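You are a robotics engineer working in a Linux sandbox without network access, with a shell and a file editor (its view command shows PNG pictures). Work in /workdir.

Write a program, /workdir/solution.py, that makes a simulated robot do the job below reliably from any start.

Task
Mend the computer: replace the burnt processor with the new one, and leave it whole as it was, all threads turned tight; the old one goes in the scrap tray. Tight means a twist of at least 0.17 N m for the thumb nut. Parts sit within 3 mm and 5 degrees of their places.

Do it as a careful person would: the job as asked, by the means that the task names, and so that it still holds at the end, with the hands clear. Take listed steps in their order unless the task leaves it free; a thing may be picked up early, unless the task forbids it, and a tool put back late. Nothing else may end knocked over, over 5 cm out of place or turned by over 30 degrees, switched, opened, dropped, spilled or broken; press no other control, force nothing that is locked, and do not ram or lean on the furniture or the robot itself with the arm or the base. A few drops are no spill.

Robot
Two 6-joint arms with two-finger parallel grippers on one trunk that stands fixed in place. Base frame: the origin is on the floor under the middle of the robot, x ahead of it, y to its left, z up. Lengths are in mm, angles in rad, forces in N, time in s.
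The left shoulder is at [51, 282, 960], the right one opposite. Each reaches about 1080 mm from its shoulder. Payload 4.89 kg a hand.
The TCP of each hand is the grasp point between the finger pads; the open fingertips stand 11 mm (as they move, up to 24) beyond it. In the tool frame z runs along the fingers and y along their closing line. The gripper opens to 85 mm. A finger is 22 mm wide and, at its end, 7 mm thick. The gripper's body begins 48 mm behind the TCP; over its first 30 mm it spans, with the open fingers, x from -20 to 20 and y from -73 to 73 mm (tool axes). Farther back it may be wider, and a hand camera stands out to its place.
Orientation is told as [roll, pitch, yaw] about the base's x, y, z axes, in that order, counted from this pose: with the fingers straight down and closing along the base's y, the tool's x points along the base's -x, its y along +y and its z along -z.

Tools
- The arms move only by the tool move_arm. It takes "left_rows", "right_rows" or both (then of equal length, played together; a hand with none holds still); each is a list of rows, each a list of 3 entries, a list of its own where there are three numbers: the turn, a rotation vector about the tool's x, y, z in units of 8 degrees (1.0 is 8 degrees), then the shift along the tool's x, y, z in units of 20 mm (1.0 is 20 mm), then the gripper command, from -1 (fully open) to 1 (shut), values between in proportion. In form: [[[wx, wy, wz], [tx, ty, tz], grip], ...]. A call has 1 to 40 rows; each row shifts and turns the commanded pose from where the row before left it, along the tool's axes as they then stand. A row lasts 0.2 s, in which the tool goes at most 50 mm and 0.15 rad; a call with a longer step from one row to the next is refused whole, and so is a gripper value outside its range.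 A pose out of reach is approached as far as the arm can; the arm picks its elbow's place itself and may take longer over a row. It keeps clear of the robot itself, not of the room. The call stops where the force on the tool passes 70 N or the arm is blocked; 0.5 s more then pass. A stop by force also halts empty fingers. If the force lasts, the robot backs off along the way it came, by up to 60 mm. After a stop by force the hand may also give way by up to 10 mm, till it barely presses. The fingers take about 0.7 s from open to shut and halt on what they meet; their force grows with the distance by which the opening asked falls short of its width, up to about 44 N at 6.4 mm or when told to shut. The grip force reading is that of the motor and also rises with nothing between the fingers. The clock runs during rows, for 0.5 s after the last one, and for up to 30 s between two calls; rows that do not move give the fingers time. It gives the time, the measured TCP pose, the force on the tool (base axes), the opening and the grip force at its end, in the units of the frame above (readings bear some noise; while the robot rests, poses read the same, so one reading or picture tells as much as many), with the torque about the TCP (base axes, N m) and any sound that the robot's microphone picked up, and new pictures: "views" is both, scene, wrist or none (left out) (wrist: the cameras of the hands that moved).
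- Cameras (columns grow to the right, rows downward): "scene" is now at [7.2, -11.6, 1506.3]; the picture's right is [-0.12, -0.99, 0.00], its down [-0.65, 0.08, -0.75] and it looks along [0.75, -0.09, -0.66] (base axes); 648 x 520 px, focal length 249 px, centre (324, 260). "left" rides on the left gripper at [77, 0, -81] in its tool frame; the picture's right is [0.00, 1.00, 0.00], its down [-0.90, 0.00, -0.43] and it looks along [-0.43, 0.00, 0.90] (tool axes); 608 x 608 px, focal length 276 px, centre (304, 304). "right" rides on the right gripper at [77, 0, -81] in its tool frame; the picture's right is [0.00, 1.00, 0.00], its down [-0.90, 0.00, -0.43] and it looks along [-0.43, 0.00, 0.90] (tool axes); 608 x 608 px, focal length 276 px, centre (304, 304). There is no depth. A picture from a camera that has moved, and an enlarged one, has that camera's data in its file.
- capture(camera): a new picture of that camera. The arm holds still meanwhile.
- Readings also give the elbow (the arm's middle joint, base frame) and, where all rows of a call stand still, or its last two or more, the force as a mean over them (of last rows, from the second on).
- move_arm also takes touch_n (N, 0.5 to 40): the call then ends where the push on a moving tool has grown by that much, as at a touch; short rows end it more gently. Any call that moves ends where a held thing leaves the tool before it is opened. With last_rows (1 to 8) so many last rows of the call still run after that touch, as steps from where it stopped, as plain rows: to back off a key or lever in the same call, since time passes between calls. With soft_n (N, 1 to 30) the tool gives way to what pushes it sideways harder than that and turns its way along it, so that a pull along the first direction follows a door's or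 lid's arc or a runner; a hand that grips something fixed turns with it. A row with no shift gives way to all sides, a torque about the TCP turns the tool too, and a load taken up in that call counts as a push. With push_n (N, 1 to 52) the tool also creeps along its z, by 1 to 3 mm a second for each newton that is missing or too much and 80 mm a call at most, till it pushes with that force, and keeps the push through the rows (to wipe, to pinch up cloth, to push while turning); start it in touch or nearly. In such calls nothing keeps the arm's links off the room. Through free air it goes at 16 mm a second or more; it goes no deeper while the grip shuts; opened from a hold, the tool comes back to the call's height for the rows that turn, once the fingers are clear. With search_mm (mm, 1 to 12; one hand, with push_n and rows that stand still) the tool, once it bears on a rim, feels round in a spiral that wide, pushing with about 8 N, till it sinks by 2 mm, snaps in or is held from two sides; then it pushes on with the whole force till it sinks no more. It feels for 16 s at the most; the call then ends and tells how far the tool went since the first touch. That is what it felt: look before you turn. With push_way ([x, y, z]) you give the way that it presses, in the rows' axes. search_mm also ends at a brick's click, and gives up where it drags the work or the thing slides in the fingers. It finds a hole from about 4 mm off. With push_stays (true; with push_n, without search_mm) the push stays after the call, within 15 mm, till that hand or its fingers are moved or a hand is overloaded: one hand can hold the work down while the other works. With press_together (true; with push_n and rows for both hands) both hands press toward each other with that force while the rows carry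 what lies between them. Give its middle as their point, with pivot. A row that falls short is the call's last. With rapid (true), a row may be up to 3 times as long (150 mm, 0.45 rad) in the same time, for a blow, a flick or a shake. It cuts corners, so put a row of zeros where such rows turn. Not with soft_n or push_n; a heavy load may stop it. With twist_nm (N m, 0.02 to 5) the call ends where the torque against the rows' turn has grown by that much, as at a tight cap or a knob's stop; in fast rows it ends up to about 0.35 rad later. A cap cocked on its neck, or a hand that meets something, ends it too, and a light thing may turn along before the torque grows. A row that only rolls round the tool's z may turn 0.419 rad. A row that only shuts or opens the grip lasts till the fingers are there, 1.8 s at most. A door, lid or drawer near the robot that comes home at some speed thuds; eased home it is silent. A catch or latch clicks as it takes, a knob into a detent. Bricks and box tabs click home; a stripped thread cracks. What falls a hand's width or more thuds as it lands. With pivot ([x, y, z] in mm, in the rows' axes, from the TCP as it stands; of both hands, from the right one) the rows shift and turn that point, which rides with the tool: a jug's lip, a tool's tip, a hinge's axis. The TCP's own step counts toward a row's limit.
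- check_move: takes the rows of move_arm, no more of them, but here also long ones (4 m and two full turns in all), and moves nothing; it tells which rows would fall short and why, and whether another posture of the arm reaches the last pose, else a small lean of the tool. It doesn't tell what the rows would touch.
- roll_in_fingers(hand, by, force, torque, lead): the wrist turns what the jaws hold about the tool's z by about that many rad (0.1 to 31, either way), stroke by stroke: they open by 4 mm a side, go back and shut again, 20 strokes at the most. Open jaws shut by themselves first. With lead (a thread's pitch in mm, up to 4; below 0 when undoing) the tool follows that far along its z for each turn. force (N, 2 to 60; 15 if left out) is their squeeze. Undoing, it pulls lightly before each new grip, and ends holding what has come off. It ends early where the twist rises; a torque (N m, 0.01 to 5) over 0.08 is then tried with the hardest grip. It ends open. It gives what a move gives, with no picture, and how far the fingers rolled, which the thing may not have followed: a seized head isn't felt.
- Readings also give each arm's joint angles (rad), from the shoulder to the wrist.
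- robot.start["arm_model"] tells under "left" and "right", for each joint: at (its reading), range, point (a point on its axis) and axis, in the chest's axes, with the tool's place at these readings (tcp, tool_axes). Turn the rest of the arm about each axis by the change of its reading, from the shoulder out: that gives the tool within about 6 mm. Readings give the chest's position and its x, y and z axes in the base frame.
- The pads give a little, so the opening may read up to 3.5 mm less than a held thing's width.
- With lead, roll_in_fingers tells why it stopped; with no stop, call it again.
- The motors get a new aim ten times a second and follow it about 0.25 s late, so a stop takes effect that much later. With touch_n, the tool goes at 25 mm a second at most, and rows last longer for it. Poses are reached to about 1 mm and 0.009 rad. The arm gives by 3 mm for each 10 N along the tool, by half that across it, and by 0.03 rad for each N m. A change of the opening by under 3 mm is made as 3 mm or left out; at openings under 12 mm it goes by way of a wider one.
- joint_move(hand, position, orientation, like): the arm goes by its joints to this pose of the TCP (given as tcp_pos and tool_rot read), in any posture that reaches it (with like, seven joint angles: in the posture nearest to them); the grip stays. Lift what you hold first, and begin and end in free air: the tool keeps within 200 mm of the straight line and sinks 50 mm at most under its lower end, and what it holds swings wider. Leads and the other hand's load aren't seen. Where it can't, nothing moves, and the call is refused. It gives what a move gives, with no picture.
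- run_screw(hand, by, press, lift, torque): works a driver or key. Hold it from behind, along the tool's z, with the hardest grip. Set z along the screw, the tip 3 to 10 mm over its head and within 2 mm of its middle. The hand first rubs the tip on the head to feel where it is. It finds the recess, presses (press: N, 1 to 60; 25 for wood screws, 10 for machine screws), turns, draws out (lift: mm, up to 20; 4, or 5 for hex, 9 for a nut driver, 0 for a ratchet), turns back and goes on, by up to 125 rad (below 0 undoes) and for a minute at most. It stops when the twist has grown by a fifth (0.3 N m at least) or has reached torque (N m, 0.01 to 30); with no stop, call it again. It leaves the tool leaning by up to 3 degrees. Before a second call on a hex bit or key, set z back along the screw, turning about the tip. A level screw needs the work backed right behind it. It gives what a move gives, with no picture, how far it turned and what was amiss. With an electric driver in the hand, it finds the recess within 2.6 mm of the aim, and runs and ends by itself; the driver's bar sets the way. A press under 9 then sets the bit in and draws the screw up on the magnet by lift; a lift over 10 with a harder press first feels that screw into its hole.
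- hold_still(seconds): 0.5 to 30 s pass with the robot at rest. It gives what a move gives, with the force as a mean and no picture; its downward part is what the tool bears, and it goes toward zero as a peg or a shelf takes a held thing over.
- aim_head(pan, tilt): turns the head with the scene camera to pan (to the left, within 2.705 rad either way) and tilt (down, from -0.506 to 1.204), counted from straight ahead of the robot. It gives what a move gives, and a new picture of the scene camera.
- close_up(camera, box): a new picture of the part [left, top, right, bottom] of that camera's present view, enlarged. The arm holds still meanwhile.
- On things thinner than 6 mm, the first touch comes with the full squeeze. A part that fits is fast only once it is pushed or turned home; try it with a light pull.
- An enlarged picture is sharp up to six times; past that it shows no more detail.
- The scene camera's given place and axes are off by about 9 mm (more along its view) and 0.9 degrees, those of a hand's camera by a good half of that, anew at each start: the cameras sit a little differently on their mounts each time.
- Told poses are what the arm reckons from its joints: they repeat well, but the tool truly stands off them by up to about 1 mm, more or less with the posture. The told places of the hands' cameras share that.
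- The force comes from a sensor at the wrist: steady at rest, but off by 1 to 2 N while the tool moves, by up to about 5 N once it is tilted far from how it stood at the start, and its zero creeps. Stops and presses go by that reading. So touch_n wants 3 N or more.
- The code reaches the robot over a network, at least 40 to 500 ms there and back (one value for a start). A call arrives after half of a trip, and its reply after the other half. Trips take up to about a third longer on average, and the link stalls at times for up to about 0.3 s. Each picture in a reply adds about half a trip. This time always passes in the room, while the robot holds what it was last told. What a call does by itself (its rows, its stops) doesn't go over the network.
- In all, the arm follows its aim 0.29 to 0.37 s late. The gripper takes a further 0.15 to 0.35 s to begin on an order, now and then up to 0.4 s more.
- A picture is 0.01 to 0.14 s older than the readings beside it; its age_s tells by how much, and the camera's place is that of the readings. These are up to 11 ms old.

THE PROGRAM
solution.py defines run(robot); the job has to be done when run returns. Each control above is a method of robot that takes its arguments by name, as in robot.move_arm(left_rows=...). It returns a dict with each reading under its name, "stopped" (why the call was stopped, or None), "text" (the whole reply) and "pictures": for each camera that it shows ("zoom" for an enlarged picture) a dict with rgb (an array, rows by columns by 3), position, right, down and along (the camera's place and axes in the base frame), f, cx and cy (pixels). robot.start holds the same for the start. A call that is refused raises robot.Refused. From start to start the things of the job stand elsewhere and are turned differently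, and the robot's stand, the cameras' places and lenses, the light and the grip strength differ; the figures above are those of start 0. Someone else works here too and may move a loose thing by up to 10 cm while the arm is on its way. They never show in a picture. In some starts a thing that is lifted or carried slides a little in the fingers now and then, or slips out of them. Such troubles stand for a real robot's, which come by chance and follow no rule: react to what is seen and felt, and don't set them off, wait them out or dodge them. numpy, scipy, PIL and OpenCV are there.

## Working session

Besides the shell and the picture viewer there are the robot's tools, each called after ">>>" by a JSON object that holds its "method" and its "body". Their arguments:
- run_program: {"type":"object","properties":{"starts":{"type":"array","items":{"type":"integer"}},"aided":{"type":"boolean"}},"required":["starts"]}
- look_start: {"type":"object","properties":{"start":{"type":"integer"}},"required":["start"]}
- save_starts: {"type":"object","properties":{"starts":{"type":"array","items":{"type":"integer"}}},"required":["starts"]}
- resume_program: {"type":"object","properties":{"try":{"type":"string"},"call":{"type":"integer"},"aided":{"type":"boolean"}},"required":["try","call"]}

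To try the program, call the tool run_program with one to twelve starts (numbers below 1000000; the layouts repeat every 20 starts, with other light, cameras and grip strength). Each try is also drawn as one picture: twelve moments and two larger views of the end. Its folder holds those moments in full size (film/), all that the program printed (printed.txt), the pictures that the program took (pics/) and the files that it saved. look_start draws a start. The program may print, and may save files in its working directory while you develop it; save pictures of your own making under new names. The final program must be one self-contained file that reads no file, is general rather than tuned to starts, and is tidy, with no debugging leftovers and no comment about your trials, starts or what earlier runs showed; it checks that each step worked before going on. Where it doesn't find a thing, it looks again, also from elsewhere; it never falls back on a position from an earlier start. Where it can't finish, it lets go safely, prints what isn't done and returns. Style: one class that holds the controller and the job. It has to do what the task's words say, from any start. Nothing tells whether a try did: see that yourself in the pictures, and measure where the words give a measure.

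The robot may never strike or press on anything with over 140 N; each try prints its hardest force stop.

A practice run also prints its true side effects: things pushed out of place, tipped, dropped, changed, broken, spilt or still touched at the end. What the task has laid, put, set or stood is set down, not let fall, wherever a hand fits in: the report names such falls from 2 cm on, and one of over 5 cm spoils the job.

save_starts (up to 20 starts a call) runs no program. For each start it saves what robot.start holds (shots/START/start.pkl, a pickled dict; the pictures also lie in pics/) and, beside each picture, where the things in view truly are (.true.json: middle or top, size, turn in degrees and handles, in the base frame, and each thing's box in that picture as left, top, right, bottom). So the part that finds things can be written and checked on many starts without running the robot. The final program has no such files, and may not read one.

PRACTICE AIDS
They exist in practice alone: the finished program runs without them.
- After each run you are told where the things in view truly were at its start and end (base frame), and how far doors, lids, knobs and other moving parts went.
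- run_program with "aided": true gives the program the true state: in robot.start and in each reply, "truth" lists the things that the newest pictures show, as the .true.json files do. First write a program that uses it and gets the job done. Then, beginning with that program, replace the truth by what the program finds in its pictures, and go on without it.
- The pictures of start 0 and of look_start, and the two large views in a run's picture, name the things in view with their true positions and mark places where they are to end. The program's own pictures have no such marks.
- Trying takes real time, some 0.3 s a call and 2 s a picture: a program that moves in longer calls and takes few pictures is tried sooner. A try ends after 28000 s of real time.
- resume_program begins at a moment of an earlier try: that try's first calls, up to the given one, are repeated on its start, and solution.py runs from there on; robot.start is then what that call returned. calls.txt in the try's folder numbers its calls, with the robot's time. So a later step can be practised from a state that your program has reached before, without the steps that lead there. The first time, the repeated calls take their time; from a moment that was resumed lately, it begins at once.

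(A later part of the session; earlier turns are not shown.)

```bash
cd /workdir; sed -n 760,1160p dev/main.py
```

```text
                if seen.odds > 0.8:
                    break
        return likeliest(found)[:1]

    def recognise(self, thing, view, guess):
        """The ways in which the thing may lie near the guess in a close view."""
        anywhere = np.arange(-7, STUD_TOP + 10, 12) if thing in self.parts else [0]
        stages = [[(guess.kind, [guess.pose[2, 3]], 14, 1.2 if thing is self.board else 0.7)],
                  [(thing.kind, anywhere, 32, 1.2)]]
        if thing.fallen:
            stages = [stages[0] + [(kind, (0, CIRCUIT_BOARD), 40, 1.0) for kind in thing.kinds],
                      [(kind, anywhere, 40, 1.2) for kind in thing.kinds],
                      [(kind, anywhere[1::2], 40, 1.5, (0.3, 0.6)) for kind in thing.kinds],
                      [(kind, anywhere[1:6:2], 40, 1.5, (0.9, 1.2)) for kind in thing.kinds if kind.name == 'chip']]
        found = []
        for searches in stages:
            for kind, *search in searches:
                found += self.best_fit(thing, view, kind, self.candidates(thing, view, kind, guess.pose, *search))
            if any(seen.odds > 0.74 for seen in found):
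                break
        for seen in found:
            if thing is self.new and seen.kind is CHIP:
                seen.pose = self.turned_to_mark(view, CHIP, seen.pose)
        return [seen for seen in found if seen.pose is not None]

    def vantage(self, point, distance, earlier=()):
        """Bring a hand camera to look down on a point, from another side than earlier views did."""
        def bearing(camera):
            return (camera[:3, 3] - point) / norm(camera[:3, 3] - point)

        options = []
        for hand in [self.hand] if self.load else SIDES:
            toward = carried(self.base[hand], (60, 420 * SIDES[hand], 0))[:2] - point[:2]
            axis = np.array([-toward[1], toward[0], 0]) / norm(toward)
            stand_off = flat((77 - (0.12 if self.load else 0.28) * distance, 0, distance - 81))
            poses = [frame(point, lean * axis) @ flat(yaw=yaw) @ stand_off
                     for lean in (0, 0.2, 0.4, 0.6) for yaw in np.arange(8) * np.pi / 4]
            for pose, lift in zip(poses, self.lift_needed(poses, 70)):
                pose = raised(pose, lift)
                reach, winding = self.posture(hand, pose)
                parallax = min([0.4] + [norm(bearing(pose @ self.mount[hand]) - bearing(view.pose))
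                                        for view in earlier])
                if reach > 5 and abs(winding) < WRIST_RANGE - 0.3:
                    options.append((60 * norm(lean_of(pose)) + 5 * abs(np.sin(2 * yaw_of(pose)))
                                    + self.effort(hand, pose) - 0.3 * min(reach, 70) - 120 * parallax,
                                    hand, pose))
        if not options:
            return False
        _, hand, pose = min(options, key=first)
        self.use(hand)
        self.travel(pose)
        return True

    def confirm(self, thing, sightings, least):
        """Note how the thing lies, if one of these sightings has enough support; gives whether so."""
        for seen in likeliest(sightings)[:1]:
            if seen.support > least:
                thing.kind, thing.pose = self.flattest(thing, seen.pose @ seen.kind.body)
                thing.views = seen.views[-2:]
                thing.fallen &= thing.kind is not thing.kinds[0] or seen.odds < seen.support
                return True
        return False

    def is_still_there(self, thing):
        views = thing.views + [self.close_up(thing.kind, thing.pose, 6)]
        return self.confirm(thing, [self.refine(views, thing.kind, thing.pose)], 0.5)

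    def inspect(self, thing, guess, looks=1):
        """Look closely at where the thing should be, till views from two sides agree on its pose."""
        taken, found = [], []
        while len(taken) < (5 if found else looks):
            middle = (25, -10, 16) if thing is self.board else (0, 0, guess.kind.size[2])
            if not self.vantage(carried(guess.pose, middle), 260 if thing is self.board else 180, taken):
                break
            view = self.close_up(guess.kind, guess.pose, 45 if thing.fallen else 10 if found else 26)
            latest = self.recognise(thing, view, guess)
            pairs = [self.refine([seen.views[0], other], seen.kind, self.ranged(seen, other))
                     for seen, other in [*product(found, [view]), *product(latest, taken[-1:])]]
            if self.confirm(thing, [seen for seen in pairs if self.may_be(thing, seen)], 0.6 + 0.06 * thing.fallen):
                return True
            taken.append(view)
            found = likeliest(found + latest)[:6]
            guess = found[0] if found else guess
        return False

    def sightings(self, thing, view, yaw, leans):
        """Where and how in a wide picture the thing may lie."""
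        middle = self.on_plane(view, view.centre[None] - (0, 0.35 * view.f), 0)[0]
        for kind, offset in product(thing.kinds if thing.fallen else [thing.kind],
                                    product((-100, 0, 100), repeat=2)):
            guess = flat(middle + (*offset, 0), yaw)
            low = thing not in self.parts or not self.is_on_board(guess, 60)
            heights = (0,) if low else (0, 22, 45, 70)
            for pose in self.candidates(thing, view, kind, guess, heights, 54, 1.5, leans)[:2]:
                free = ALL_AXES if any(leans) else LEVEL_AXES if low else UPRIGHT_AXES
                seen = sighting(kind, *self.fit([view], kind, pose, free, (2.5, 1.5)), [view])
                if self.may_be(thing, seen):
                    yield seen

    def search(self, thing, views, yaw=0.0, leans=(0,)):
        """Look over wide pictures for the thing, and closely at what may be it, the likeliest first."""
        found, tried = [], []
        for count, view in enumerate(views):
            found += self.sightings(thing, view, yaw, leans)
            for seen in likeliest(found):
                if (seen.odds > max(0.85 - 0.04 * count, 0.5)
                        and all(norm((seen.pose - other)[:2, 3]) > 8 for other in tried)):
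                    tried.append(seen.pose)
                    if self.inspect(thing, seen):
                        return True
        return False

    def locate(self, thing):
        """Find the thing where it was last, or else anywhere on and round the mat."""
        last = np.eye(4) if thing.pose is None else thing.pose
        if self.search(thing, self.overviews) if thing.pose is None else self.inspect(thing, thing, 2):
            return
        print('Looking for the %s.' % thing.name)
        stations = [last[:2, 3]] + sorted(product((-150, 0, 150), range(-300, 301, 150)),
                                          key=lambda station: norm(station - last[:2, 3]))
        for distance, leans in ((290, (0,)), (220, (0,)), (220, (0.5,)))[:3 if thing in self.parts else 2]:
            views = (self.capture() for station in stations if self.vantage(np.r_[station, 0.0], distance))
            if self.search(thing, views, yaw_of(last), leans):
                return
            thing.fallen = thing in self.parts
        raise RuntimeError('the %s is nowhere to be seen' % thing.name)

    def is_on_board(self, pose, margin=0):
        return (self.board.pose is not None
                and abs(carried(inv(self.board.pose), pose[:3, 3])[:2] - (25, -10)).max() < 95 + margin)

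    # ---------------------------------------------------------------- calibrating

    def blue_patches(self, view):
        """The pixels of the blue patches in a view, the largest first."""
        blue = self.is_blue(cv2.GaussianBlur(view.rgb, (0, 0), 1)).astype(np.uint8)
        _, labels, stats, _ = cv2.connectedComponentsWithStats(blue)
        return [np.argwhere(labels == label)[:, ::-1] + 0.5
                for label in 1 + np.argsort(-stats[1:, cv2.CC_STAT_AREA])[:8]]

    def as_mat(self, view, patch, tolerance):
        """The pose in the base frame of a patch that has the mat's shape, or None."""
        eye = view.pose[:3, 3]
        points = self.on_plane(view, patch, eye[2] - 750)
        middle, sides, angle = cv2.minAreaRect(points[:, :2].astype(np.float32))
        scales = 2 * MAT / np.maximum(np.sort(sides), 1)
        if abs(scales[0] / scales[1] - 1) > tolerance or not 0.7 < scales[1] < 1.4:
            return None
        yaw = wrapped(np.radians(angle) + np.pi / 2 * (sides[0] > sides[1]), np.pi)
        return flat(eye + (np.r_[middle, eye[2] - 750] - eye) * scales[1], yaw)

    def find_mat(self):
        for pan, tilt in ((0, 0.75), (0.3, 0.65), (-0.3, 0.65), (0, 0.95), (0, 0.5)):
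            wide = self.view_of(self.robot.aim_head(pan=pan, tilt=tilt)['pictures']['scene'])
            for patch in self.blue_patches(wide):
                if self.as_mat(wide, patch, 0.25) is None:
                    continue
                box = np.r_[np.maximum(patch.min(0) - 10, 0), np.minimum(patch.max(0) + 10, wide.rgb.shape[1::-1])]
                close = self.view_of(self.robot.close_up(camera='scene', box=box.astype(int).tolist())['pictures']['zoom'])
                for part in self.blue_patches(close)[:1]:
                    mat = self.as_mat(close, part, 0.1)
                    if mat is not None:
                        return mat
        raise RuntimeError('the work mat is nowhere to be seen')

    def fix_on_grid(self, view):
        """Set the view's pose by the lines printed on the mat; gives whether they were clear."""
        lines = np.array([(x, y, 1, 0) for x in range(-100, 101, GRID) for y in np.arange(-262.5, 263, 12.5) if y % GRID]
                         + [(x, y, 0, 1) for y in range(-250, 251, GRID) for x in np.arange(-137.5, 138, 12.5) if x % GRID])
        points, normals = (np.c_[pair, np.zeros(len(lines))] for pair in (lines[:, :2], lines[:, 2:]))
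        start = view.pose

        def errors(change):
            view.pose = start @ frame(change[:3], change[3:] / 200)
            misses = ((self.on_plane(view, spots, 0) - points[seen]) * normals[seen]).sum(1)
            return misses * 200 / norm(points[seen] - start[:3, 3], axis=1)

        for reach in (18, 8, 3, 2):
            steps = np.arange(-reach - 3, reach + 3.01, 0.25)
            strips = self.pixels(view, points[:, None, None] + normals[:, None, None] * steps[:, None, None]
                                 + normals[:, None, None, (1, 0, 2)] * np.arange(-5, 6)[:, None])
            colours = self.sample(view, strips)
            brightness = np.log(colours.mean(2)[..., :2].sum(-1) + 5)
            ridges = -gaussian_filter1d(brightness, 3, 1, order=2, mode='nearest')
            offsets, strength = self.peaks(ridges[:, 12:-12], steps[12:-12])
            seen = ((self.is_blue(colours).mean((1, 2)) > 0.97)
                    & ((strips > 0) & (strips < view.rgb.shape[1::-1])).all((1, 2, 3)))
            if seen.sum() < 40:
                return False
            seen &= strength > 0.5 * np.median(strength[seen])
            spots = self.pixels(view, (points + normals * offsets[:, None])[seen])
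            change = np.zeros(6)
            for scale in (reach / 3, reach / 10):
                change = least_squares(errors, change, loss='cauchy', f_scale=scale).x
            misses = errors(change)
            start = view.pose
        return np.percentile(abs(misses), 70) < 0.2

    @staticmethod
    def linked(told, views, before, after):
        """The fixed poses, near these, that turn told poses into those of the views; and the miss."""
        def adjusted(change):
            return (frame(change[:3], change[3:6] / 200) @ before,
                    after @ frame(change[6:9], change[9:] / 200))

        def errors(change):
            head, tail = adjusted(change)
            misses = [twist_of(inv(view.pose @ ahead) @ head @ pose @ tail @ ahead)
                      for pose, view in zip(told, views)]
            return np.r_[(np.array(misses) * (1, 1, 1, 150, 150, 150)).ravel(),
                         change[:6] / 400, change[6:] / 100]

        ahead = flat((0, 0, 200))
        best = least_squares(errors, np.zeros(12), loss='soft_l1', f_scale=0.3)
        return adjusted(best.x), np.percentile(abs(best.fun), 80)

    def calibrate(self, hand):
        """Learn from the mat's grid where this arm stands and how its camera sits on the hand.

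        Gives the pictures taken for it.
        """
        self.use(hand)
        side, nominal, told, views = SIDES[hand], self.mount[hand], [], []
        self.sight[hand] = self.base[hand], np.eye(4)
        self.travel(flat((-40, 150 * side, 190)))
        view = self.capture()
        for patch in self.blue_patches(view)[:1]:
            points = self.on_plane(view, patch, 0)[:, :2] * (-1, side)
            excess = (np.percentile(points, 99.9, axis=0) - MAT) * (-1, side)
            self.base[hand] = flat((*-excess, 0)) @ self.base[hand]
        rough = self.base[hand]
        self.sight[hand] = rough, np.eye(4)
        for (x, y, z), (roll, pitch), yaw in STANCES:
            pose = frame((x, y * side, z), (roll * side, pitch, 0)) @ flat(yaw=yaw * side)
            if self.spare(hand, raised(pose, -40)) > 0 and self.travel(pose):
                view = self.capture()
                if self.fix_on_grid(view):
                    told, views = told + [self.told(hand)], views + [view]
                    (self.base[hand], self.mount[hand]), _ = self.linked(told, views, rough, nominal)
                    self.sight[hand], miss = self.linked([v.told for v in views], views, rough, np.eye(4))
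        if len(views) < 4 or miss > 0.8:
            raise RuntimeError('the %s camera could not be calibrated on the mat' % hand)
        return views

    # ---------------------------------------------------------------- handling

    def place_of(self, thing):
        """Where a part belongs. The fan goes by the cooler, which has some play on the studs."""
        cooler, fan = self.stack[:2]
        if thing is fan and self.is_seated(cooler):
            return cooler.pose @ inv(cooler.home) @ fan.home
        return self.seat @ thing.home

    def is_seated(self, thing, tolerance=1.5):
        """Whether a part was last seen in its place in the computer; tolerance is for its height."""
        pose = inv(self.seat @ thing.home) @ thing.pose
        return (thing.kind is thing.kinds[0] and norm(pose[:2, 3]) < 2.4
                and (thing.kind is NUT or abs(yaw_of(pose)) < 0.065)
                and abs(carried(pose, self.hull(thing.kind, [0]))[:, 2]).max() < tolerance)

    def is_on_stud(self, thing):
        x, y, z = carried(inv(self.seat), thing.pose[:3, 3])
        return thing.kind is NUT and np.hypot(x, abs(y) - STUD) < 2.4 and NUT.level - 3 < z < STUD_TOP - 1.8

    def grasp(self, kind, yaw, tilt, inset=0.0):
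        """The hand's pose in a part's frame; tilt is its turn about the closing line."""
        return (flat((0, inset, kind.tip + 11 * abs(np.sin(tilt))), yaw) @ frame(turn=(0, tilt, 0))
                @ flat((0, 0, self.fingertips(2 * kind.size[0]))))

    def grasps(self, thing):
        """The grasps to carry a thing by, as it lies."""
        kind, seated = thing.kind, self.is_seated(thing, 8)
        yaws = np.arange(4) * np.pi / 2
        if not kind.period:
            yaws = np.arange(12) * np.pi / 6
        elif seated or kind.size[0] != kind.size[1]:
            yaws = yaws[1::2]
        steps = 0 if seated else min(3 + int(norm(lean_of(thing.pose)) / 0.2), 8)
        grasps = [self.grasp(kind, *angles) for angles in product(yaws, 0.15 * np.arange(-steps, steps + 1))]
        return [grasp for grasp in grasps if norm(lean_of(thing.pose @ grasp)) < 0.7]

    def rated(self, thing, pose, grasps):
        """Those grasps on a thing at this pose that a hand reaches, as (cost, hand, grasp), the best first."""
        options = []
        for grasp, hand in product(grasps, SIDES):
            holding = pose @ grasp
            spare = self.spare(hand, holding)
            if spare > 0:
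                misses = sum((abs(holding[:3, 1] @ tried[:3, 1]) > 0.95) + (used == hand) * (holding[:3, 0] @ tried[:3, 0] > 0.99)
                             for used, tried in thing.missed)
                options.append((75 * (norm(lean_of(grasp)) + norm(lean_of(holding))) + self.effort(hand, holding)
                                + 50 * self.crowding(holding, thing) + self.strain(spare) + 15 * misses, hand, grasp))
        return sorted(options, key=first)

    def turning_grasps(self, kind):
        return [self.grasp(kind, side * np.pi / 2, 0) for side in (-1, 1)] if kind.inset is None else [
            self.grasp(kind, np.pi / 2, STEEP, kind.inset)]

    def turning_cost(self, thing, pose):
        """How awkward it is to take hold of a fallen thing at this pose so as to turn it over."""
        return min([300] + [cost - 150 * norm(lean_of(grasp))
                            for cost, _, grasp in self.rated(thing, pose, self.turning_grasps(thing.kind))])

    def best_goal(self, thing, hand, hold, goals):
        """Of (cost, pose) goals for a thing held so, the best that the hand reaches, or None."""
        options = []
        for cost, goal in goals:
            pose = goal @ inv(hold)
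            spare = self.spare(hand, pose)
            if spare > 0:
                options.append((cost + 2 * abs(self.posture(hand, pose)[1]) + self.strain(spare), goal))
        options = [(cost + 50 * self.crowding(goal @ inv(hold), thing), goal)
                   for cost, goal in sorted(options, key=first)[:10]]
        return min(options, key=first, default=None)

    def plan(self, thing, goals, grasps):
        """The hand and grasp that serve best to bring the thing to one of the goals, or None."""
        options = []
        for cost, hand, grasp in self.rated(thing, thing.pose, grasps)[:24]:
            goal = self.best_goal(thing, hand, inv(grasp), goals)
            if goal is not None:
                options.append((cost + goal[0], hand, grasp))
        return min(options, key=first)[1:] if options else None

    def plan_fitting(self, part):
        """Plan to put a part in its place, by a grasp that is upright and closes across the line of the studs."""
        yaws = np.arange(8) * np.pi / 4 if part.kind is NUT else [0]
        return self.plan(part, [(0, self.place_of(part) @ flat(yaw=yaw)) for yaw in yaws],
                         [grasp for grasp in self.grasps(part) if grasp[2, 2] > 0.999
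                          and (part.kind is NUT or abs((part.home @ grasp)[0, 1]) > 0.9)])

    def free_spots(self, thing):
        """Places on the mat with room round them, near the computer and in reach of both arms, with their costs."""
        kind, yaw = thing.kind, yaw_of(self.seat)
        margin = SimpleNamespace(size=kind.size + (14, 14 if kind.size[1] < 22 else 6, 0))
        if kind is not thing.kinds[0]:
            margin.size[:2] = margin.size[:2].max()
        poses = [flat((x, y, 0), yaw) for x in range(-130, 131, 15) for y in range(-245, 246, 15)]
        points = np.array([carried(pose, self.hull(margin, [0])) for pose in poses])
        middles = points.mean(1)
        level, over = self.distances(points, thing)
        rooms = np.min([(level - 0.35 * np.maximum(-over, kind.size[2])).min((0, 2)),
                        (MAT - abs(points[..., :2])).min((1, 2)) + 12,
                        norm(points - self.stands[0][:3, 3], axis=2).min(1) - 60], axis=0)
        costs = (0.12 * norm(middles - self.seat[:3, 3], axis=1) + 0.004 * kind.size[2] * middles[:, 0]
                 - 5 * np.minimum(rooms, 6 if kind is thing.kinds[0] else 25))
        spots = []
        for side in (-1, 1):
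            for k in [k for k in np.argsort(costs) if rooms[k] > -5 and middles[k, 1] * side > 0][:16:2]:
                shared = min(self.spare(hand, raised(poses[k], 30)) for hand in SIDES) > 10
                spots.append((costs[k] - 5 * shared, poses[k]))
        return spots

    def free_places(self, thing):
        """Goals on the mat; for a thing that has fallen over, such as suit turning it up again."""
        kind, spots = thing.kind, self.free_spots(thing)
        if kind is not thing.kinds[0]:
            return [(cost + self.turning_cost(thing, pose @ flat(yaw=turn)), pose @ flat(yaw=turn))
                    for cost, pose in spots for turn in np.arange(8) * np.pi / 4]
        turns = (0, np.pi) + (np.pi / 2, -np.pi / 2) * int(kind.size[0] == kind.size[1])
        return [(cost + 20 * abs(turn), pose @ flat(yaw=turn)) for cost, pose in spots for turn in turns]

    def righting_places(self, thing):
        """Goals on the mat at which a fallen thing is turned toward upright."""
        turned = frame(turn=thing.kind.righting)
        corners = carried(turned, self.hull(thing.kind))
        turned[:3, 3] = -np.r_[corners.mean(0)[:2], corners[:, 2].min()]
        return [(cost, pose @ flat(yaw=turn) @ turned)
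                for cost, pose in self.free_spots(thing) for turn in np.arange(8) * np.pi / 4]

    def tray_places(self):
        """Goals in the tray; the farther off it stands, the more the hand has to lean."""
        return [(100 * abs(lean) + 10 * abs(np.cos(yaw)),
                 self.tray.pose @ flat((0, 0, TRAY_FLOOR + 20 * abs(np.sin(lean))), yaw)
                 @ frame(turn=(lean, 0, 0)))
                for yaw in np.arange(4) * np.pi / 2 for lean in np.linspace(-0.6, 0.6, 13)]

    def grip(self, thing, hand, grasp, winding=None):
        """Close the fingers on the thing after a last look at it; gives whether they have it."""
        kind = thing.kind
        width = 2 * kind.size[0]

        def grasping():
            pose = thing.pose @ grasp
            return pose if winding is None else self.wound(hand, pose, winding)

        self.use(hand)
        self.opening[hand] = width + SPREAD
        if self.travel(raised(grasping(), kind.size[2] - kind.tip + 14)):
            if not self.is_still_there(thing) or thing.kind is not kind:
                return False
            self.line_up(grasping())
            if self.lower(grasping()) < 2.5:
                self.fingers(0)
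                if abs(self.gap() - width) < 2:
                    self.load, self.hold = thing, inv(self.where()) @ thing.pose
                    self.hold[1, 3], thing.missed = 0, []
                    return True
                self.fingers(width + SPREAD)
        thing.missed.append((hand, grasping()))
        return False
```

```bash
cd /workdir; sed -n 1160,1560p dev/main.py
```

```text
        return False

    def release(self):
        thing, self.load = self.load, None
        thing.pose = self.where() @ self.hold
        self.fingers(2 * thing.kind.size[0] + SPREAD)

    def pick(self, thing, hand, grasp):
        """Take the thing up, off its thread or out of its guides; gives whether it is held."""
        threaded = self.is_on_stud(thing)
        if not self.grip(thing, hand, grasp, -WRIST_RANGE if threaded else None):
            return False
        stuck = threaded and not self.unscrew()
        if not stuck:
            guided = self.is_on_board(thing.pose)
            height = max(thing.kind.level + thing.kind.entry - thing.pose[2, 3], 0) * guided + 6
            stuck = self.line(raised(self.aimed(), height), 4, touch_n=PULL)
        if stuck and self.load:
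            self.release()
        return self.load is not None

    def check_hold(self):
        """See how the load sits in the fingers now, as it may have slid or tipped in them."""
        def odds(option):
            hold, support = option
            tipped = norm((hold - self.hold)[:3, 2]) > 0.01
            return support - abs(hold - self.hold)[:3, 3] @ (0.05, 0.1, 0.01) - 0.12 * tipped

        kind = self.load.kind
        view = self.close_up(kind, self.where() @ self.hold, 10)
        view.pose = self.mount[self.hand]
        pad = flat((0, 0, 6 - self.fingertips(self.gap())))
        slid = [pad @ frame((0, 0, drop), (0, pitch, 0)) @ inv(pad) @ self.hold
                for drop in np.arange(-12, 3, 2.0) for pitch in np.arange(-0.6, 0.61, 0.06)]
        starts = [self.hold] + [hold for _, hold in self.match(view, kind, slid, 12, 0.6)[:3]]
        hold, support = max((self.fit([view], kind, start, free) for start in starts
                             for free in (LEVEL_AXES, UPRIGHT_AXES, ALL_AXES)), key=odds)
        if support > 0.5:
            self.hold = hold

    def hover(self, goal, height):
        """Bring the load over a goal and see how it is held; gives whether it got there."""
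        for _ in range(4):
            before = self.hold
            arrived = self.travel(raised(goal, height) @ inv(before))
            if self.load is None:
                break
            if arrived:
                self.check_hold()
                if abs(twist_of(inv(before) @ self.hold) * (1, 1, 1, 40, 40, 40)).max() < 2:
                    return True
        return False

    def touch_down(self, goal):
        """Lower the load till it bears; gives how far over the goal that is."""
        pose, force = goal @ inv(self.hold), 7.0 if self.load.kind.name == 'cooler' else 4.5
        self.line_up(pose)
        return self.lower(raised(pose, -4), force) - 4 if self.load else np.inf

    def put_aside(self, places=None):
        """Set the load down on a free place of the mat; gives False if it was lost on the way."""
        thing, places = self.load, places or self.free_places
        goals = places(thing)
        for slack in (4.5, 4.5, 12, 25):
            choice = self.best_goal(thing, self.hand, self.hold, goals)
            if choice is None:
                break
            goal = choice[1]
            down = self.hover(goal, 17) and self.touch_down(goal) < slack - min(thing.kind.tip, 0)
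            if self.load is None:
                return False
            if down:
                self.release()
                return True
            goals = [option for option in goals if norm((option[1] - goal)[:2, 3]) > 30]
            goals = goals or places(thing)
        raise RuntimeError('there is no free place for the %s' % thing.name)

    def feel_in(self, goal):
        """Feel round with a load that bears on the rim of its place; gives the height left."""
        self.play([self.row()] * 2, push_n=5, search_mm=2.5)
        self.aim[self.hand] = self.told(self.hand)
        return (self.where() @ self.hold - goal)[2, 3]

    def insert(self):
        """Lower the load into its place in the computer; gives whether it got there."""
        thing = self.load
        kind = thing.kind
        depth = 7.5 if kind is NUT else 3.0 if kind is CHIP else 1.8
        narrow = kind in (NUT, CHIP)
        for attempt in range(3):
            if attempt == 1:
                self.follow_board()
            goal = self.place_of(thing)
            if kind is NUT:
                goal = goal @ flat(yaw=WRIST_RANGE - self.posture(self.hand, goal @ inv(self.hold))[1])
            if self.load is None or not self.hover(goal, kind.entry + 10):
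                break
            if norm(lean_of(self.hold)) > (0.08 if narrow else 0.3) or narrow and abs(self.hold[0, 3]) > 1.5:
                break
            left = self.touch_down(goal)
            if self.load and depth <= left < kind.entry + 2:
                left = self.feel_in(goal)
            if self.load is None:
                break
            if -2.5 < left < depth:
                return True
            self.line(raised(self.aimed(), kind.entry + 10 - left), 4, touch_n=2 * PULL)
        return False

    # ---------------------------------------------------------------- threads

    def comes_free(self):
        """Pull lightly at the nut in the fingers; gives whether it follows."""
        start = self.aimed()
        stop = self.line(raised(start, 5), 1.3, touch_n=6)
        if stop:
            self.line(start)
        return not stop

    def regrip(self, winding, rise):
        """Let go of the nut, wind the wrist back and take hold of it again."""
        nut, depth = self.load, self.hold[2, 3]
        self.release()
        self.line(raised(self.aimed(), rise))
        self.wind(winding)
        self.load, self.hold = nut, flat((0, 0, depth))
        self.fingers(0)

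    def unscrew(self):
        """Turn the nut in the fingers off its stud, stroke by stroke; gives whether it came off."""
        for _ in range(12):
            self.wind(WRIST_RANGE)
            if self.load and (self.where() @ self.hold)[2, 3] > NUT.level + 3.5 and self.comes_free():
                return True
            if self.load:
                self.regrip(-WRIST_RANGE, PITCH * WRIST_RANGE / np.pi)
            if self.load is None:
                break
        return False

    def run_down(self):
        """Turn the nut in the fingers down its stud till it bears, and let go of it."""
        engaged = False
        for _ in range(12):
            if not engaged:
                self.line(raised(self.aimed(), -1.2))
            if self.load is None or self.wind(-WRIST_RANGE, twist_nm=0.1):
                break
            if not engaged and self.comes_free():
                self.wind(WRIST_RANGE)
                self.lower(raised(self.aimed(), -8))
            elif self.load:
                self.regrip(WRIST_RANGE, -PITCH * WRIST_RANGE / np.pi * engaged)
                engaged = True
        if self.load:
            self.release()

    def twist_tight(self):
        """Turn the nut in the fingers on in small steps; gives the highest twist that it bore."""
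        def torque():
            return self.state[self.hand + '_wrist_torque'][2]

        self.release()
        self.state = self.robot.hold_still(seconds=0.5)
        zero, twist, highest = torque(), 0.0, 0.0
        self.fingers(0)
        for _ in range(45):
            self.roll(-0.06)
            twist, before = torque() - zero, twist
            highest = max(highest, (twist + before) / 2)
            if highest >= TWIST:
                break
        self.fingers(2 * NUT.size[0] + SPREAD)
        return highest

    # ---------------------------------------------------------------- the job

    def survey(self):
        for self.hand in SIDES:
            self.withdraw()
        self.base = dict.fromkeys(SIDES, inv(self.find_mat()))
        self.overviews = [view for pair in zip(self.calibrate('right'), self.calibrate('left'))
                          for view in pair]
        self.locate(self.board)
        self.seat = self.board.pose
        for part, y in zip(self.parts, (0, 0, 0, 0, 0, STUD, -STUD)):
            part.home = flat((0, y, part.kind.level))
            if part is not self.new:
                part.pose = self.seat @ part.home
        self.locate(self.new)
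        self.stands.append(self.new.pose)
        self.locate(self.tray)

    def follow_board(self):
        """Look whether the mainboard still lies where it did, and take the seat along if not."""
        before = self.board.pose
        self.locate(self.board)
        motion = self.board.pose @ inv(before)
        if norm((motion @ self.seat - self.seat)[:2, 3]) > 1.0 or abs(yaw_of(motion)) > 0.015:
            for part in self.parts:
                if self.is_seated(part, 60):
                    part.pose = motion @ part.pose
            self.seat = motion @ self.seat
        else:
            self.board.pose = before

    def check_on(self, part):
        """Locate a part, and the board too if the part has left it. Make room where grips have failed."""
        expected = self.is_seated(part, 60)
        self.locate(part)
        if expected and not self.is_seated(part):
            self.follow_board()
            self.locate(part)
        if len(part.missed) in (2, 4, 7, 10) and not self.is_seated(part, 8):
            for other in self.neighbours(part):
                self.locate(other)
                self.shift_aside(other)
            if len(part.missed) > 2:
                self.drag(part)
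            self.locate(part)

    def neighbours(self, part):
        """The parked parts that leave no room for a finger beside this one."""
        def footprint(thing):
            return carried(thing.pose, self.hull(thing.kind))[:, :2]

        return [other for other in self.parts if other is not part and self.is_parked(other)
                and cdist(footprint(part), footprint(other)).min() < 20]

    def drag(self, part):
        """Draw a part that the fingers cannot get round toward the open, with their tips on its top."""
        def room(shift):
            gaps = np.maximum(*self.distances(points + shift, part)).min(1)
            return np.minimum(gaps, 20).sum() - 0.1 * norm(points.mean(0) + shift)

        points = carried(part.pose, self.hull(part.kind))
        top = flat((*points.mean(0)[:2], points[:, 2].max() + self.fingertips(0)))
        options = self.rated(part, top, [flat(yaw=yaw) for yaw in np.arange(8) * np.pi / 4])
        if not options:
            raise RuntimeError('the %s is out of reach' % part.name)
        _, hand, turn = options[0]
        self.use(hand)
        self.fingers(0)
        if self.travel(raised(top @ turn, 14)):
            self.lower(raised(top @ turn, -np.ptp(points[:, 2])))
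            self.line(flat(max(np.c_[25 * circle(12), np.zeros(12)], key=room)) @ self.aimed(), 2.5, touch_n=8)
        self.line(raised(self.aimed(), 30))
        self.fingers(85)
        part.fallen = True

    def shift_aside(self, part):
        plan = self.plan(part, self.free_places(part), self.grasps(part))
        if plan is None:
            self.drag(part)
        return plan and self.pick(part, *plan) and self.put_aside()

    def turn_up(self, part):
        """Turn a fallen part a step toward upright, or first lay it where the hand has room for that."""
        kind = part.kind
        alike = np.arange(0, 2 * np.pi - 0.1, kind.period or np.pi / 12)
        part.pose = min((part.pose @ flat(yaw=yaw) for yaw in alike), key=lambda pose: self.turning_cost(part, pose))
        plan = (self.is_parked(part) and self.turning_cost(part, part.pose) < 45
                and self.plan(part, self.righting_places(part), self.turning_grasps(kind)))
        if not plan:
            self.shift_aside(part)
        elif self.pick(part, *plan) and self.put_aside(self.righting_places):
            part.kind, part.pose = self.flattest(part, part.pose @ kind.body)

    def is_parked(self, part):
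        """Whether a part lies flat on the mat, clear of the computer and the tray."""
        return (abs(carried(part.pose, self.hull(part.kind, [0]))[:, 2]).max() < 2.5
                and not self.is_on_board(part.pose, part.kind.size[:2].min())
                and norm((part.pose - self.tray.pose)[:2, 3]) > TRAY.size[1])

    def take_off(self, part):
        for _ in range(TRIES):
            self.check_on(part)
            if self.is_parked(part) or self.shift_aside(part):
                return
        raise RuntimeError('the %s could not be taken off' % part.name)

    def scrap(self):
        chip = self.burnt
        for _ in range(TRIES):
            self.locate(self.tray)
            self.check_on(chip)
            place = carried(inv(self.tray.pose), chip.pose[:3, 3])
            if (abs(place[:2]) < TRAY.size[:2] - 15).all() and place[2] < TRAY_FLOOR + 6:
                return
            plan = self.plan(chip, self.tray_places(), self.grasps(chip))
            if plan is None:
                self.shift_aside(chip)
            elif self.pick(chip, *plan):
                self.into_tray()
        raise RuntimeError('the burnt processor could not be put in the tray')

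    def into_tray(self):
        chip, tray = self.load, self.tray
        for attempt in range(3):
            if attempt and self.load:
                self.locate(tray)
            choice = self.load and self.best_goal(chip, self.hand, self.hold, self.tray_places())
            if (choice and self.hover(choice[1], TRAY.size[2] + 12) and self.is_still_there(tray)
                    and self.touch_down(choice[1]) < 10 and self.load):
                self.release()
        if self.load:
            self.put_aside()

    def read_socket(self):
        """Take the exact seat from the empty socket, and the processor's turn from its yellow mark."""
        socket = item('socket', SOCKET)
        for _ in range(3):
            for view in socket.views if self.inspect(socket, sighting(SOCKET, self.seat), 2) else ():
                marked = self.turned_to_mark(view, SOCKET, socket.pose)
                if marked is not None:
                    self.seat = socket.pose
                    self.new.home = raised(inv(self.seat) @ marked, CHIP.level)
                    return
            self.follow_board()
        raise RuntimeError('the socket and its yellow mark could not be made out')

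    def fit_in(self, part):
        resumed = False
        for _ in range(TRIES + 1):
            self.check_on(part)
            if self.is_seated(part):
                return
            plan = part.kind is part.kinds[0] and self.plan_fitting(part)
            if part.kind is not part.kinds[0]:
                self.turn_up(part)
            elif plan and part.kind is NUT and self.is_seated(part, NUT.entry - 2) and not resumed:
                resumed = self.grip(part, *plan, WRIST_RANGE)
                if resumed:
                    self.run_down()
            elif plan is None or norm(lean_of(part.pose)) > 0.1:
                self.shift_aside(part)
            elif self.pick(part, *plan):
                if not self.insert():
                    if self.load:
                        self.put_aside()
                elif part.kind is NUT:
                    self.run_down()
                else:
                    self.release()
        raise RuntimeError('the %s could not be put in its place' % part.name)

    def tighten(self, nut):
        bears = True
        for _ in range(TRIES):
            self.fit_in(nut)
            plan = self.plan_fitting(nut)
            if plan and self.grip(nut, *plan, 2.2 if bears else WRIST_RANGE):
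                if not bears:
                    self.run_down()
                elif self.twist_tight() > 1.25 * TIGHT:
                    return
                bears = not bears
        raise RuntimeError('the %s could not be turned tight' % nut.name)

    def clear(self):
        """Set down what is still held, and take the hand away."""
        try:
            if self.load:
                self.put_aside()
        except (RuntimeError, self.robot.Refused):
            if self.load:
                self.lower(raised(self.aimed(), -(self.where() @ self.hold)[2, 3] - 12))
            if self.load:
                self.release()
        self.withdraw()

    def steps(self):
        return ([('find the computer, the new processor and the tray', self.survey, ())]
                + [('take off the ' + part.name, self.take_off, (part,)) for part in self.stack[::-1]]
                + [('scrap the burnt processor', self.scrap, ()),
                   ('read the mark of the socket', self.read_socket, ()),
                   ('fit the new processor', self.fit_in, (self.new,))]
                + [('put back the ' + part.name, self.fit_in, (part,)) for part in self.stack]
                + [('tighten the ' + nut.name, self.tighten, (nut,)) for nut in self.nuts]
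                + [('see that the burnt processor is still in the tray', self.scrap, ())])

    def run(self):
        steps = self.steps()
        try:
            while steps:
                _, action, arguments = steps[0]
                action(*arguments)
                print('Done:', steps.pop(0)[0])
        except Exception as trouble:
            print('Stopped:', trouble)
            print('Not done:', '; '.join(step[0] for step in steps))
        self.clear()


def run(robot):
    Job(robot).run()
```

```bash
cd /workdir; cat /tmp/lib_ed.py; cat dev/ph.py; cat dev/c1.py; cat dev/drop.py; cat dev/hook.py; cat dev/mk.py; cat /tmp/t5.py; ls runs | tail -30
```

```text
p='/workdir/dev/main.py'
s=open(p).read()
def rep(a,b,cnt=1):
    global s
    assert s.count(a)==cnt,(s.count(a),a)
    s=s.replace(a,b)
def between(a,b,new):
    global s
    assert s.count(a)==1,(s.count(a),a)
    i=s.index(a); j=s.index(b,i+1)
    s=s[:i]+new+s[j:]
def save(): open(p,'w').write(s)
"""collect confirmed sightings (with truth) from logs -> /tmp/ph.pkl"""
exec(open('/workdir/dev/c1.py').read().split("if __name__")[0])
import re
ALL={kn(k):k for k in M.NUTS+M.FANS+M.CHIPS+M.BARS+M.COOLERS}
P=r'\[(-?[\d.]+) (-?[\d.]+) (-?[\d.]+) y(-?[\d.]+) l(-?[\d.]+),(-?[\d.]+)\]'
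def pose_of(g):
    x,y,z,yaw,lx,ly=map(float,g); return M.frame((x,y,z),np.radians((lx,ly,0)))@M.flat(yaw=np.radians(yaw))
def collect(run):
    out=[]; pairs=[]; name=None
    for l in open(f'/workdir/runs/{run}/log.txt'):
        m=re.search(r'> inspect (\w+ \w+|\w+) ',l)
        if m: name=m.group(1)
        m=re.search(r'< refine <(\w+) '+P+r' ([\d.]+)> \(v(\d+),v(\d+)\)',l)
        if m: pairs.append(m.groups())
        m=re.search(r'< inspect True (\w+)'+P+r'(TRUE\[(-?[\d.]+) (-?[\d.]+) (-?\d+)\.\.(-?\d+) y(-?\d+) t(\d+)\])?',l)
        if m and m.group(1) in ALL:
            g=m.groups(); pr=[p for p in pairs if p[1:7]==g[1:7]]
            if pr:
                k=ALL[g[0]]; pose=pose_of(g[1:7]); c=M.carried(pose,(0,0,k.size[2]/2))
                ok=g[7] is not None and norm(c-(float(g[8]),float(g[9]),(float(g[10])+float(g[11]))/2))<7
                out.append(dict(run=run,kind=g[0],pose=pose,views=(int(pr[-1][8]),int(pr[-1][9])),support=float(pr[-1][7]),ok=ok,name=name,truth=g[7]))
        if '< inspect' in l: pairs=[]
    return out
def job_at(run,n):
    j=fresh(); sts=[json.loads(l) for l in open(f'/workdir/runs/{run}/states.jsonl')]
    sts=[s for s in sts if s['n']<=n]
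    if not sts: return None
    st=sts[-1]; A=lambda a: None if a is None else np.array(a)
    for t,(k,p,h,f) in zip(j.things,st['things']): t.kind,t.pose,t.home,t.fallen=t.kinds[k],A(p),A(h),f
    j.stands=list(A(st['stands'])); j.seat=A(st['seat'])
    j.base={h:A(v) for h,v in st['base'].items()}; j.aim={h:A(v) for h,v in st['aim'].items()}; j.hand=st['hand']; j.mount={h:A(v) for h,v in st['mount'].items()}
    return j
def thing_of(j,name): return [t for t in j.things if t.name.startswith(name) or name.startswith(t.name)][0]
if __name__=='__main__':
    S=[]
    for run in sorted(os.listdir('/workdir/runs')):
        if run>='019' and os.path.exists(f'/workdir/runs/{run}/states.jsonl'): S+=collect(run)
    pickle.dump(S,open('/tmp/ph.pkl','wb')); print(len(S))
    for s in S:
        if not s['ok'] or '_' in s['kind'] or norm(M.lean_of(s['pose']))>0.01: print(s['run'],s['name'],s['kind'],tw(s['pose']).round(0),s['views'],s['support'],s['ok'],s['truth'])
exec(open('/workdir/dev/rl.py').read())
def kn(k): return k.name + ('' if k.body[2, 2] > 0.5 else '_over' if k.body[2, 2] < -0.5 else '_side')
def fresh():
    j=M.Job.__new__(M.Job)
    j.board, j.tray = M.item('mainboard', M.BOARD), M.item('scrap tray', M.TRAY)
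    j.new, j.burnt = M.item('new processor', *M.CHIPS), M.item('burnt processor', *M.CHIPS)
    j.nuts = [M.item('first nut', *M.NUTS), M.item('second nut', *M.NUTS)]
    j.stack = [M.item('cooler', *M.COOLERS), M.item('fan', *M.FANS), M.item('clamp bar', *M.BARS)] + j.nuts
    j.parts = [j.new, j.burnt] + j.stack
    j.things = [j.board, j.tray] + j.parts
    j.load=None; j.stands=[]
    return j
if __name__=='__main__':
  R={r['n']:r for r in recs('015_start0')}
  for name,ns in (('nut_side',(289,291,293,295)),('nut_over',(330,332,334,336)),('nut_side',(354,356,358,360)),('nut',(390,392,394,396)),
                ('fan_side',(416,418,420,422)),('fan_over',(452,454,456,458)),('fan_side',(477,479,481,483)),('fan',(513,515,517,519))):
    print('==',name)
    j=fresh(); th=j.nuts[0] if 'nut' in name else j.stack[1]
    last=None
    for n in ns:
        th.kind=th.kinds[0]; th.fallen=True
        v=view(R[n]); g=np.array(R[n]['guess']); g=M.flat((g[0,3]+5,g[1,3]-7,0),0.3)
        t0=time.time(); found=j.recognise(th,v,M.sighting(th.kind,g))
        print(n,'%.1fs'%(time.time()-t0),[(kn(s.kind),tw(s.pose).tolist(),round(s.support,2)) for s in found])
        if last and found+last[1]:
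            for s in found+last[1]:
                p,sup=j.refine([last[0],v],s.kind,s.pose); print('     pair',kn(s.kind),tw(p),round(sup,2))
        last=(v,found)
_P_DROP, _MAX_DROPS = 0.2, 3
def _script(j):
    rng = np.random.default_rng(int(abs(sum(j.robot.start['left_tcp_pos']) + 7 * sum(j.robot.start['right_tcp_pos'])) * 10) + int(j.lens['left'].f * 100))
    real, drops = j.play, []
    def play(rows, **limits):
        names = [f.name for f in _tb.extract_stack()]
        if j.load and 'travel' in names and len(rows) > 4 and not limits and len(drops) < _MAX_DROPS and all(j.load is not d for d in drops) and rng.random() < _P_DROP * (0.4 if j.load.kind is COOLER else 1):
            drops.append(j.load)
            k = int(rng.integers(4, len(rows) + 1))
            wide = 1 - 2 * (2 * j.load.kind.size[0] + 9) / 85
            rows = [[r[0], r[1], wide if i >= k - 4 else r[2]] for i, r in enumerate(rows[:k])]
            _w('## TEST DROP', j.load.name, 'row', k)
            j.state = j.robot.move_arm(**{j.hand + '_rows': rows})
            j.state = j.robot.move_arm(**{j.hand + '_rows': [[[0, 0, 0], [0, 0, 0], wide]]})
            return real([j.row()]) or 'stopped'
        return real(rows, **limits)
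    j.play = play
    j.run()


# ---- development wrapper
import builtins, json as _json, time as _time, traceback as _tb
_log = open('log.txt', 'w'); _views = open('views.jsonl', 'w'); _states = open('states.jsonl', 'w'); _S = SimpleNamespace(done=0, n=0, depth=0, truth=[], org=None, t=0, w0=_time.time())
def print(*a):
    builtins.print(' ' * _S.depth + '##', *a, file=_log, flush=True)
    if str(a[0]).startswith('Stopped'): _w(_tb.format_exc())
    if not str(a[0]).startswith('Done'): builtins.print(*a)
    else: _S.done += 1
def _w(*a): builtins.print(' ' * _S.depth + ' '.join(map(str, a)), file=_log, flush=True)
def _kn(k): return k.name + ('' if k.body[2, 2] > 0.5 else '_over' if k.body[2, 2] < -0.5 else '_side')
def _dump(j):
    L = lambda a: None if a is None else np.asarray(a).tolist()
    _states.write(_json.dumps(dict(n=_S.n, done=_S.done, org=L(_S.org), hand=j.hand, opening=j.opening, seat=L(j.seat), stands=L(j.stands), **{k: {h: L(v) for h, v in getattr(j, k).items()} for k in ('aim', 'base', 'mount')},
        sight={h: L(v) for h, v in j.sight.items()}, lens={h: (v.f, L(v.centre)) for h, v in j.lens.items()}, things=[([k is t.kind for k in t.kinds].index(True), L(t.pose), L(t.home), bool(t.fallen)) for t in j.things])) + '\n'); _states.flush()
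def _restore(robot, st):
    A = lambda a: None if a is None else np.array(a)
    pic = lambda h: dict(rgb=np.zeros((608, 608, 3)), f=st['lens'][h][0], cx=st['lens'][h][1][0], cy=st['lens'][h][1][1], position=[0, 0, 0], right=[1, 0, 0], down=[0, 1, 0], along=[0, 0, 1])
    robot.start = dict(robot.hold_still(seconds=0.5), pictures={h: pic(h) for h in SIDES})
    j = Job(robot); _S.org = A(st['org']); _S.done = st['done']
    j.hand, j.opening, j.seat, j.stands = st['hand'], {h: min(v, 85.0) for h, v in st['opening'].items()}, A(st['seat']), list(A(st['stands']))
    for k in ('base', 'mount') + ('aim',) * ('aim' in st): setattr(j, k, {h: A(v) for h, v in st[k].items()})
    if 'sight' in st: j.sight = {h: tuple(A(v)) for h, v in st['sight'].items()}
    else:
        def placed(pic):
            v = j.view_of(pic); v.pose = j.where() @ j.mount[j.hand]; return v
        j.placed = placed
    for t, (k, p, h, f) in zip(j.things, st['things']): t.kind, t.pose, t.home, t.fallen = t.kinds[k], A(p), A(h), f
    return j
def _f(x):
    if isinstance(x, np.ndarray) and x.shape == (4, 4):
        l = np.degrees(lean_of(x)); return '[%.1f %.1f %.1f y%.1f l%.1f,%.1f]' % (*x[:3, 3], np.degrees(yaw_of(x)), l[0], l[1])
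    if isinstance(x, SimpleNamespace) and hasattr(x, 'support'): return '<%s %s %.2f>' % (_kn(x.kind), _f(x.pose), x.support)
    if isinstance(x, SimpleNamespace) and hasattr(x, 'edges'): return _kn(x)
    if isinstance(x, SimpleNamespace): return getattr(x, 'name', 'v%s' % getattr(x, 'n', ''))
    if callable(x): return x.__name__
    if isinstance(x, (float, np.floating)): return '%.2f' % x
    if isinstance(x, (tuple, list)): return '(' + ','.join(map(_f, x)) + ')' if len(x) < 5 else '(..%d)' % len(x)
    if isinstance(x, np.ndarray): return str(np.round(x, 1).tolist())
    if hasattr(x, '__next__'): return 'gen'
    return str(x)
_TN = {'mainboard': 'mainboard', 'scrap tray': 'scrap tray', 'new processor': 'new proc', 'burnt processor': 'burnt', 'cooler': 'copper', 'fan': 'fan', 'clamp bar': 'bar', 'first nut': 'nut', 'second nut': 'nut'}
def _tr(thing, pose=None):
    pose = thing.pose if pose is None else pose
    c = [t for t in _S.truth if _TN.get(thing.name, '??') in t['name'] and 'centre' in t]
    if not c or _S.org is None or pose is None: return ''
    t = min(c, key=lambda t: norm(np.array(t['centre']) - _S.org - pose[:3, 3]))
    return 'TRUE[%.1f %.1f %.0f..%.0f y%.0f t%s]' % (*(np.array(t['centre']) - _S.org)[:2], *(np.array(t['foot_top_z']) - 749), t['yaw'] + 90, t['tilt'])
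class _Proxy:
    def __init__(s, r):
        s._r = r; s.start = r.start; s.Refused = r.Refused
        for t in r.start.get('truth', []):
            if 'work board' in t['name']: _S.org = np.array([t['centre'][0] + 0.4, t['centre'][1], 749])
    def __getattr__(s, name):
        def call(**k):
            _S.n += 1
            r = getattr(s._r, name)(**k)
            if r.get('pictures'): _S.truth = r.get('truth') or []
            for t in _S.truth:
                if 'work board' in t['name'] and _S.org is None: _S.org = np.array([t['centre'][0] + 0.4, t['centre'][1], 749])
            _S.t = r.get('t', _S.t)
            if name == 'move_arm':
                h = 'left' if 'left_rows' in k else 'right'
                _w('.%d t%.0f %s n%d %s p%s r%s F%s Tz%s o%s %s' % (_S.n, _S.t, h[0], len(k[h + '_rows']), {a: b for a, b in k.items() if 'rows' not in a} or '', r[h + '_tcp_pos'], r[h + '_tool_rot'], r[h + '_ft_force'], r[h + '_wrist_torque'][2], r[h + '_opening'], (r['stopped'] or '')[11:90]))
                for x in r['text'].split('\n'):
                    if not x.startswith(('left_', 'right_', 't:', 'chest', 'head pan', 'stopped', 'stops so', 'truth')) and 'joints allow' not in x: _w('!! ' + x[:200])
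            return r
        return call
def _wrap(name):
    f = getattr(Job, name)
    def g(self, *a, **k):
        quiet = name in ('recognise', 'refine', 'has_colours', 'plan', 'turned_to_mark', 'fix_on_grid', 'capture', 'close_up', 'check_hold', 'confirm', 'find_mat', 'lower')
        if name == 'locate' and self.load is None and self.tray.pose is not None: _dump(self)
        if not quiet: _w('>', name, *map(_f, a))
        _S.depth += 1
        try: r = f(self, *a, **k)
        finally: _S.depth -= 1
        extra = ''
        if name in ('capture', 'close_up'):
            r.n = _S.n
            _views.write(_json.dumps(dict(n=_S.n, what=name, hand=self.hand, kind=_kn(a[0]) if a else None, guess=a[1].tolist() if a else None, pose=r.pose.tolist(), f=r.f, centre=r.centre.tolist(), where=self.where().tolist(), load=self.load and self.load.name, truth=_S.truth, org=None if _S.org is None else _S.org.tolist(), caller=_tb.extract_stack()[-2].name)) + '\n'); _views.flush()
        if name in ('inspect', 'confirm'): extra = _kn(a[0].kind) + _f(a[0].pose) + _tr(a[0])
        if name == 'check_hold' and self.load: extra = 'hold ' + _f(self.hold) + ' at ' + _f(self.where() @ self.hold) + _tr(self.load, self.where() @ self.hold)
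        if name == 'grip' and r: extra = 'hold ' + _f(self.hold)
        if name == 'calibrate': extra = 'base ' + _f(self.base[a[0]]) + ' mount ' + _f(self.mount[a[0]][:3, 3])
        if name == 'fix_on_grid': extra = _f(twist_of(inv(self.where() @ self.mount[self.hand]) @ a[0].pose) * (1, 1, 1, 200, 200, 200))
        if name == 'refine': extra = _f([v for v in a[0]]) + _kn(a[1])
        if name == 'lower': extra = 'at ' + _f(self.where()) + ' goal ' + _f(a[0])
        if name == 'read_socket': extra = _f(self.seat)
        if name == 'has_colours' and (r or a[1].f < 330): return r
        if name == 'calibrate': _w('<', name, len(r), extra); return r
        _w('<', name, _f(r), extra)
        return r
    setattr(Job, name, g)
for _n in 'find_mat calibrate fix_on_grid capture close_up refine has_colours turned_to_mark inspect confirm search locate plan grip pick check_hold hover touch_down feel_in lower put_aside insert unscrew run_down twist_tight read_socket follow_board into_tray turn_up recognise drag neighbours'.split():
    if hasattr(Job, _n): _wrap(_n)
_STATE, _script = None, None
def run(robot):
    try:
        if _STATE: _S.n = _STATE['n']
        j = _restore(_Proxy(robot), _STATE) if _STATE else Job(_Proxy(robot))
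        if _script: _script(j)
        else:
            if _STATE:
                steps = j.steps()[_STATE['done']:]; j.steps = lambda: steps
            j.run()
    except Exception:
        _w(_tb.format_exc()); builtins.print(_tb.format_exc()[-600:])
    _w('END t', _S.t, 'wall', _time.time() - _S.w0)
"""mk.py [script.py|-] [run call]"""
import sys,json,py_compile
s=open('/workdir/dev/main.py').read()+open('/workdir/dev/hook.py').read()
if len(sys.argv)>1 and sys.argv[1]!='-': s+='\n'+open(sys.argv[1]).read()
if len(sys.argv)>3:
    sts=[json.loads(l) for l in open(f'/workdir/runs/{sys.argv[2]}/states.jsonl')]
    st=[x for x in sts if x['n']<=int(sys.argv[3])][-1]; print('resume at call',st['n'],'done',st['done'])
    s+='\n_STATE = '+repr(st)+'\n'
open('/workdir/solution.py','w').write(s); py_compile.compile('/workdir/solution.py',cfile='/tmp/x.pyc',doraise=True); print('built')
exec(open('/workdir/dev/c4.py').read().split("if __name__=='__main__':\n    test")[0])
test('026_start26','burnt',(278,280,282,284,286))
test('026_start26','burnt',(316,318))
test('026_start26','burnt',(420,422))
test('026_start36','burnt',(257,259))
test('025_start20','burnt',(252,254,256,258,261))
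test('025_start20','burnt',(272,274))
test('025_start32','burnt',(273,275,277,279))
test('025_start27','burnt',(260,263))
test('025_start27','first nut',(496,499))
test('025_start30','first nut',(582,584))
020_start6
020_start9
021_start19
022_start19
023_start11
024_start15
025_start20
025_start21
025_start22
025_start23
025_start24
025_start25
025_start26
025_start27
025_start30
025_start31
025_start32
025_start35
026_start20
026_start22
026_start24
026_start25
026_start26
026_start31
026_start32
026_start33
026_start34
026_start35
026_start36
026_start37
```

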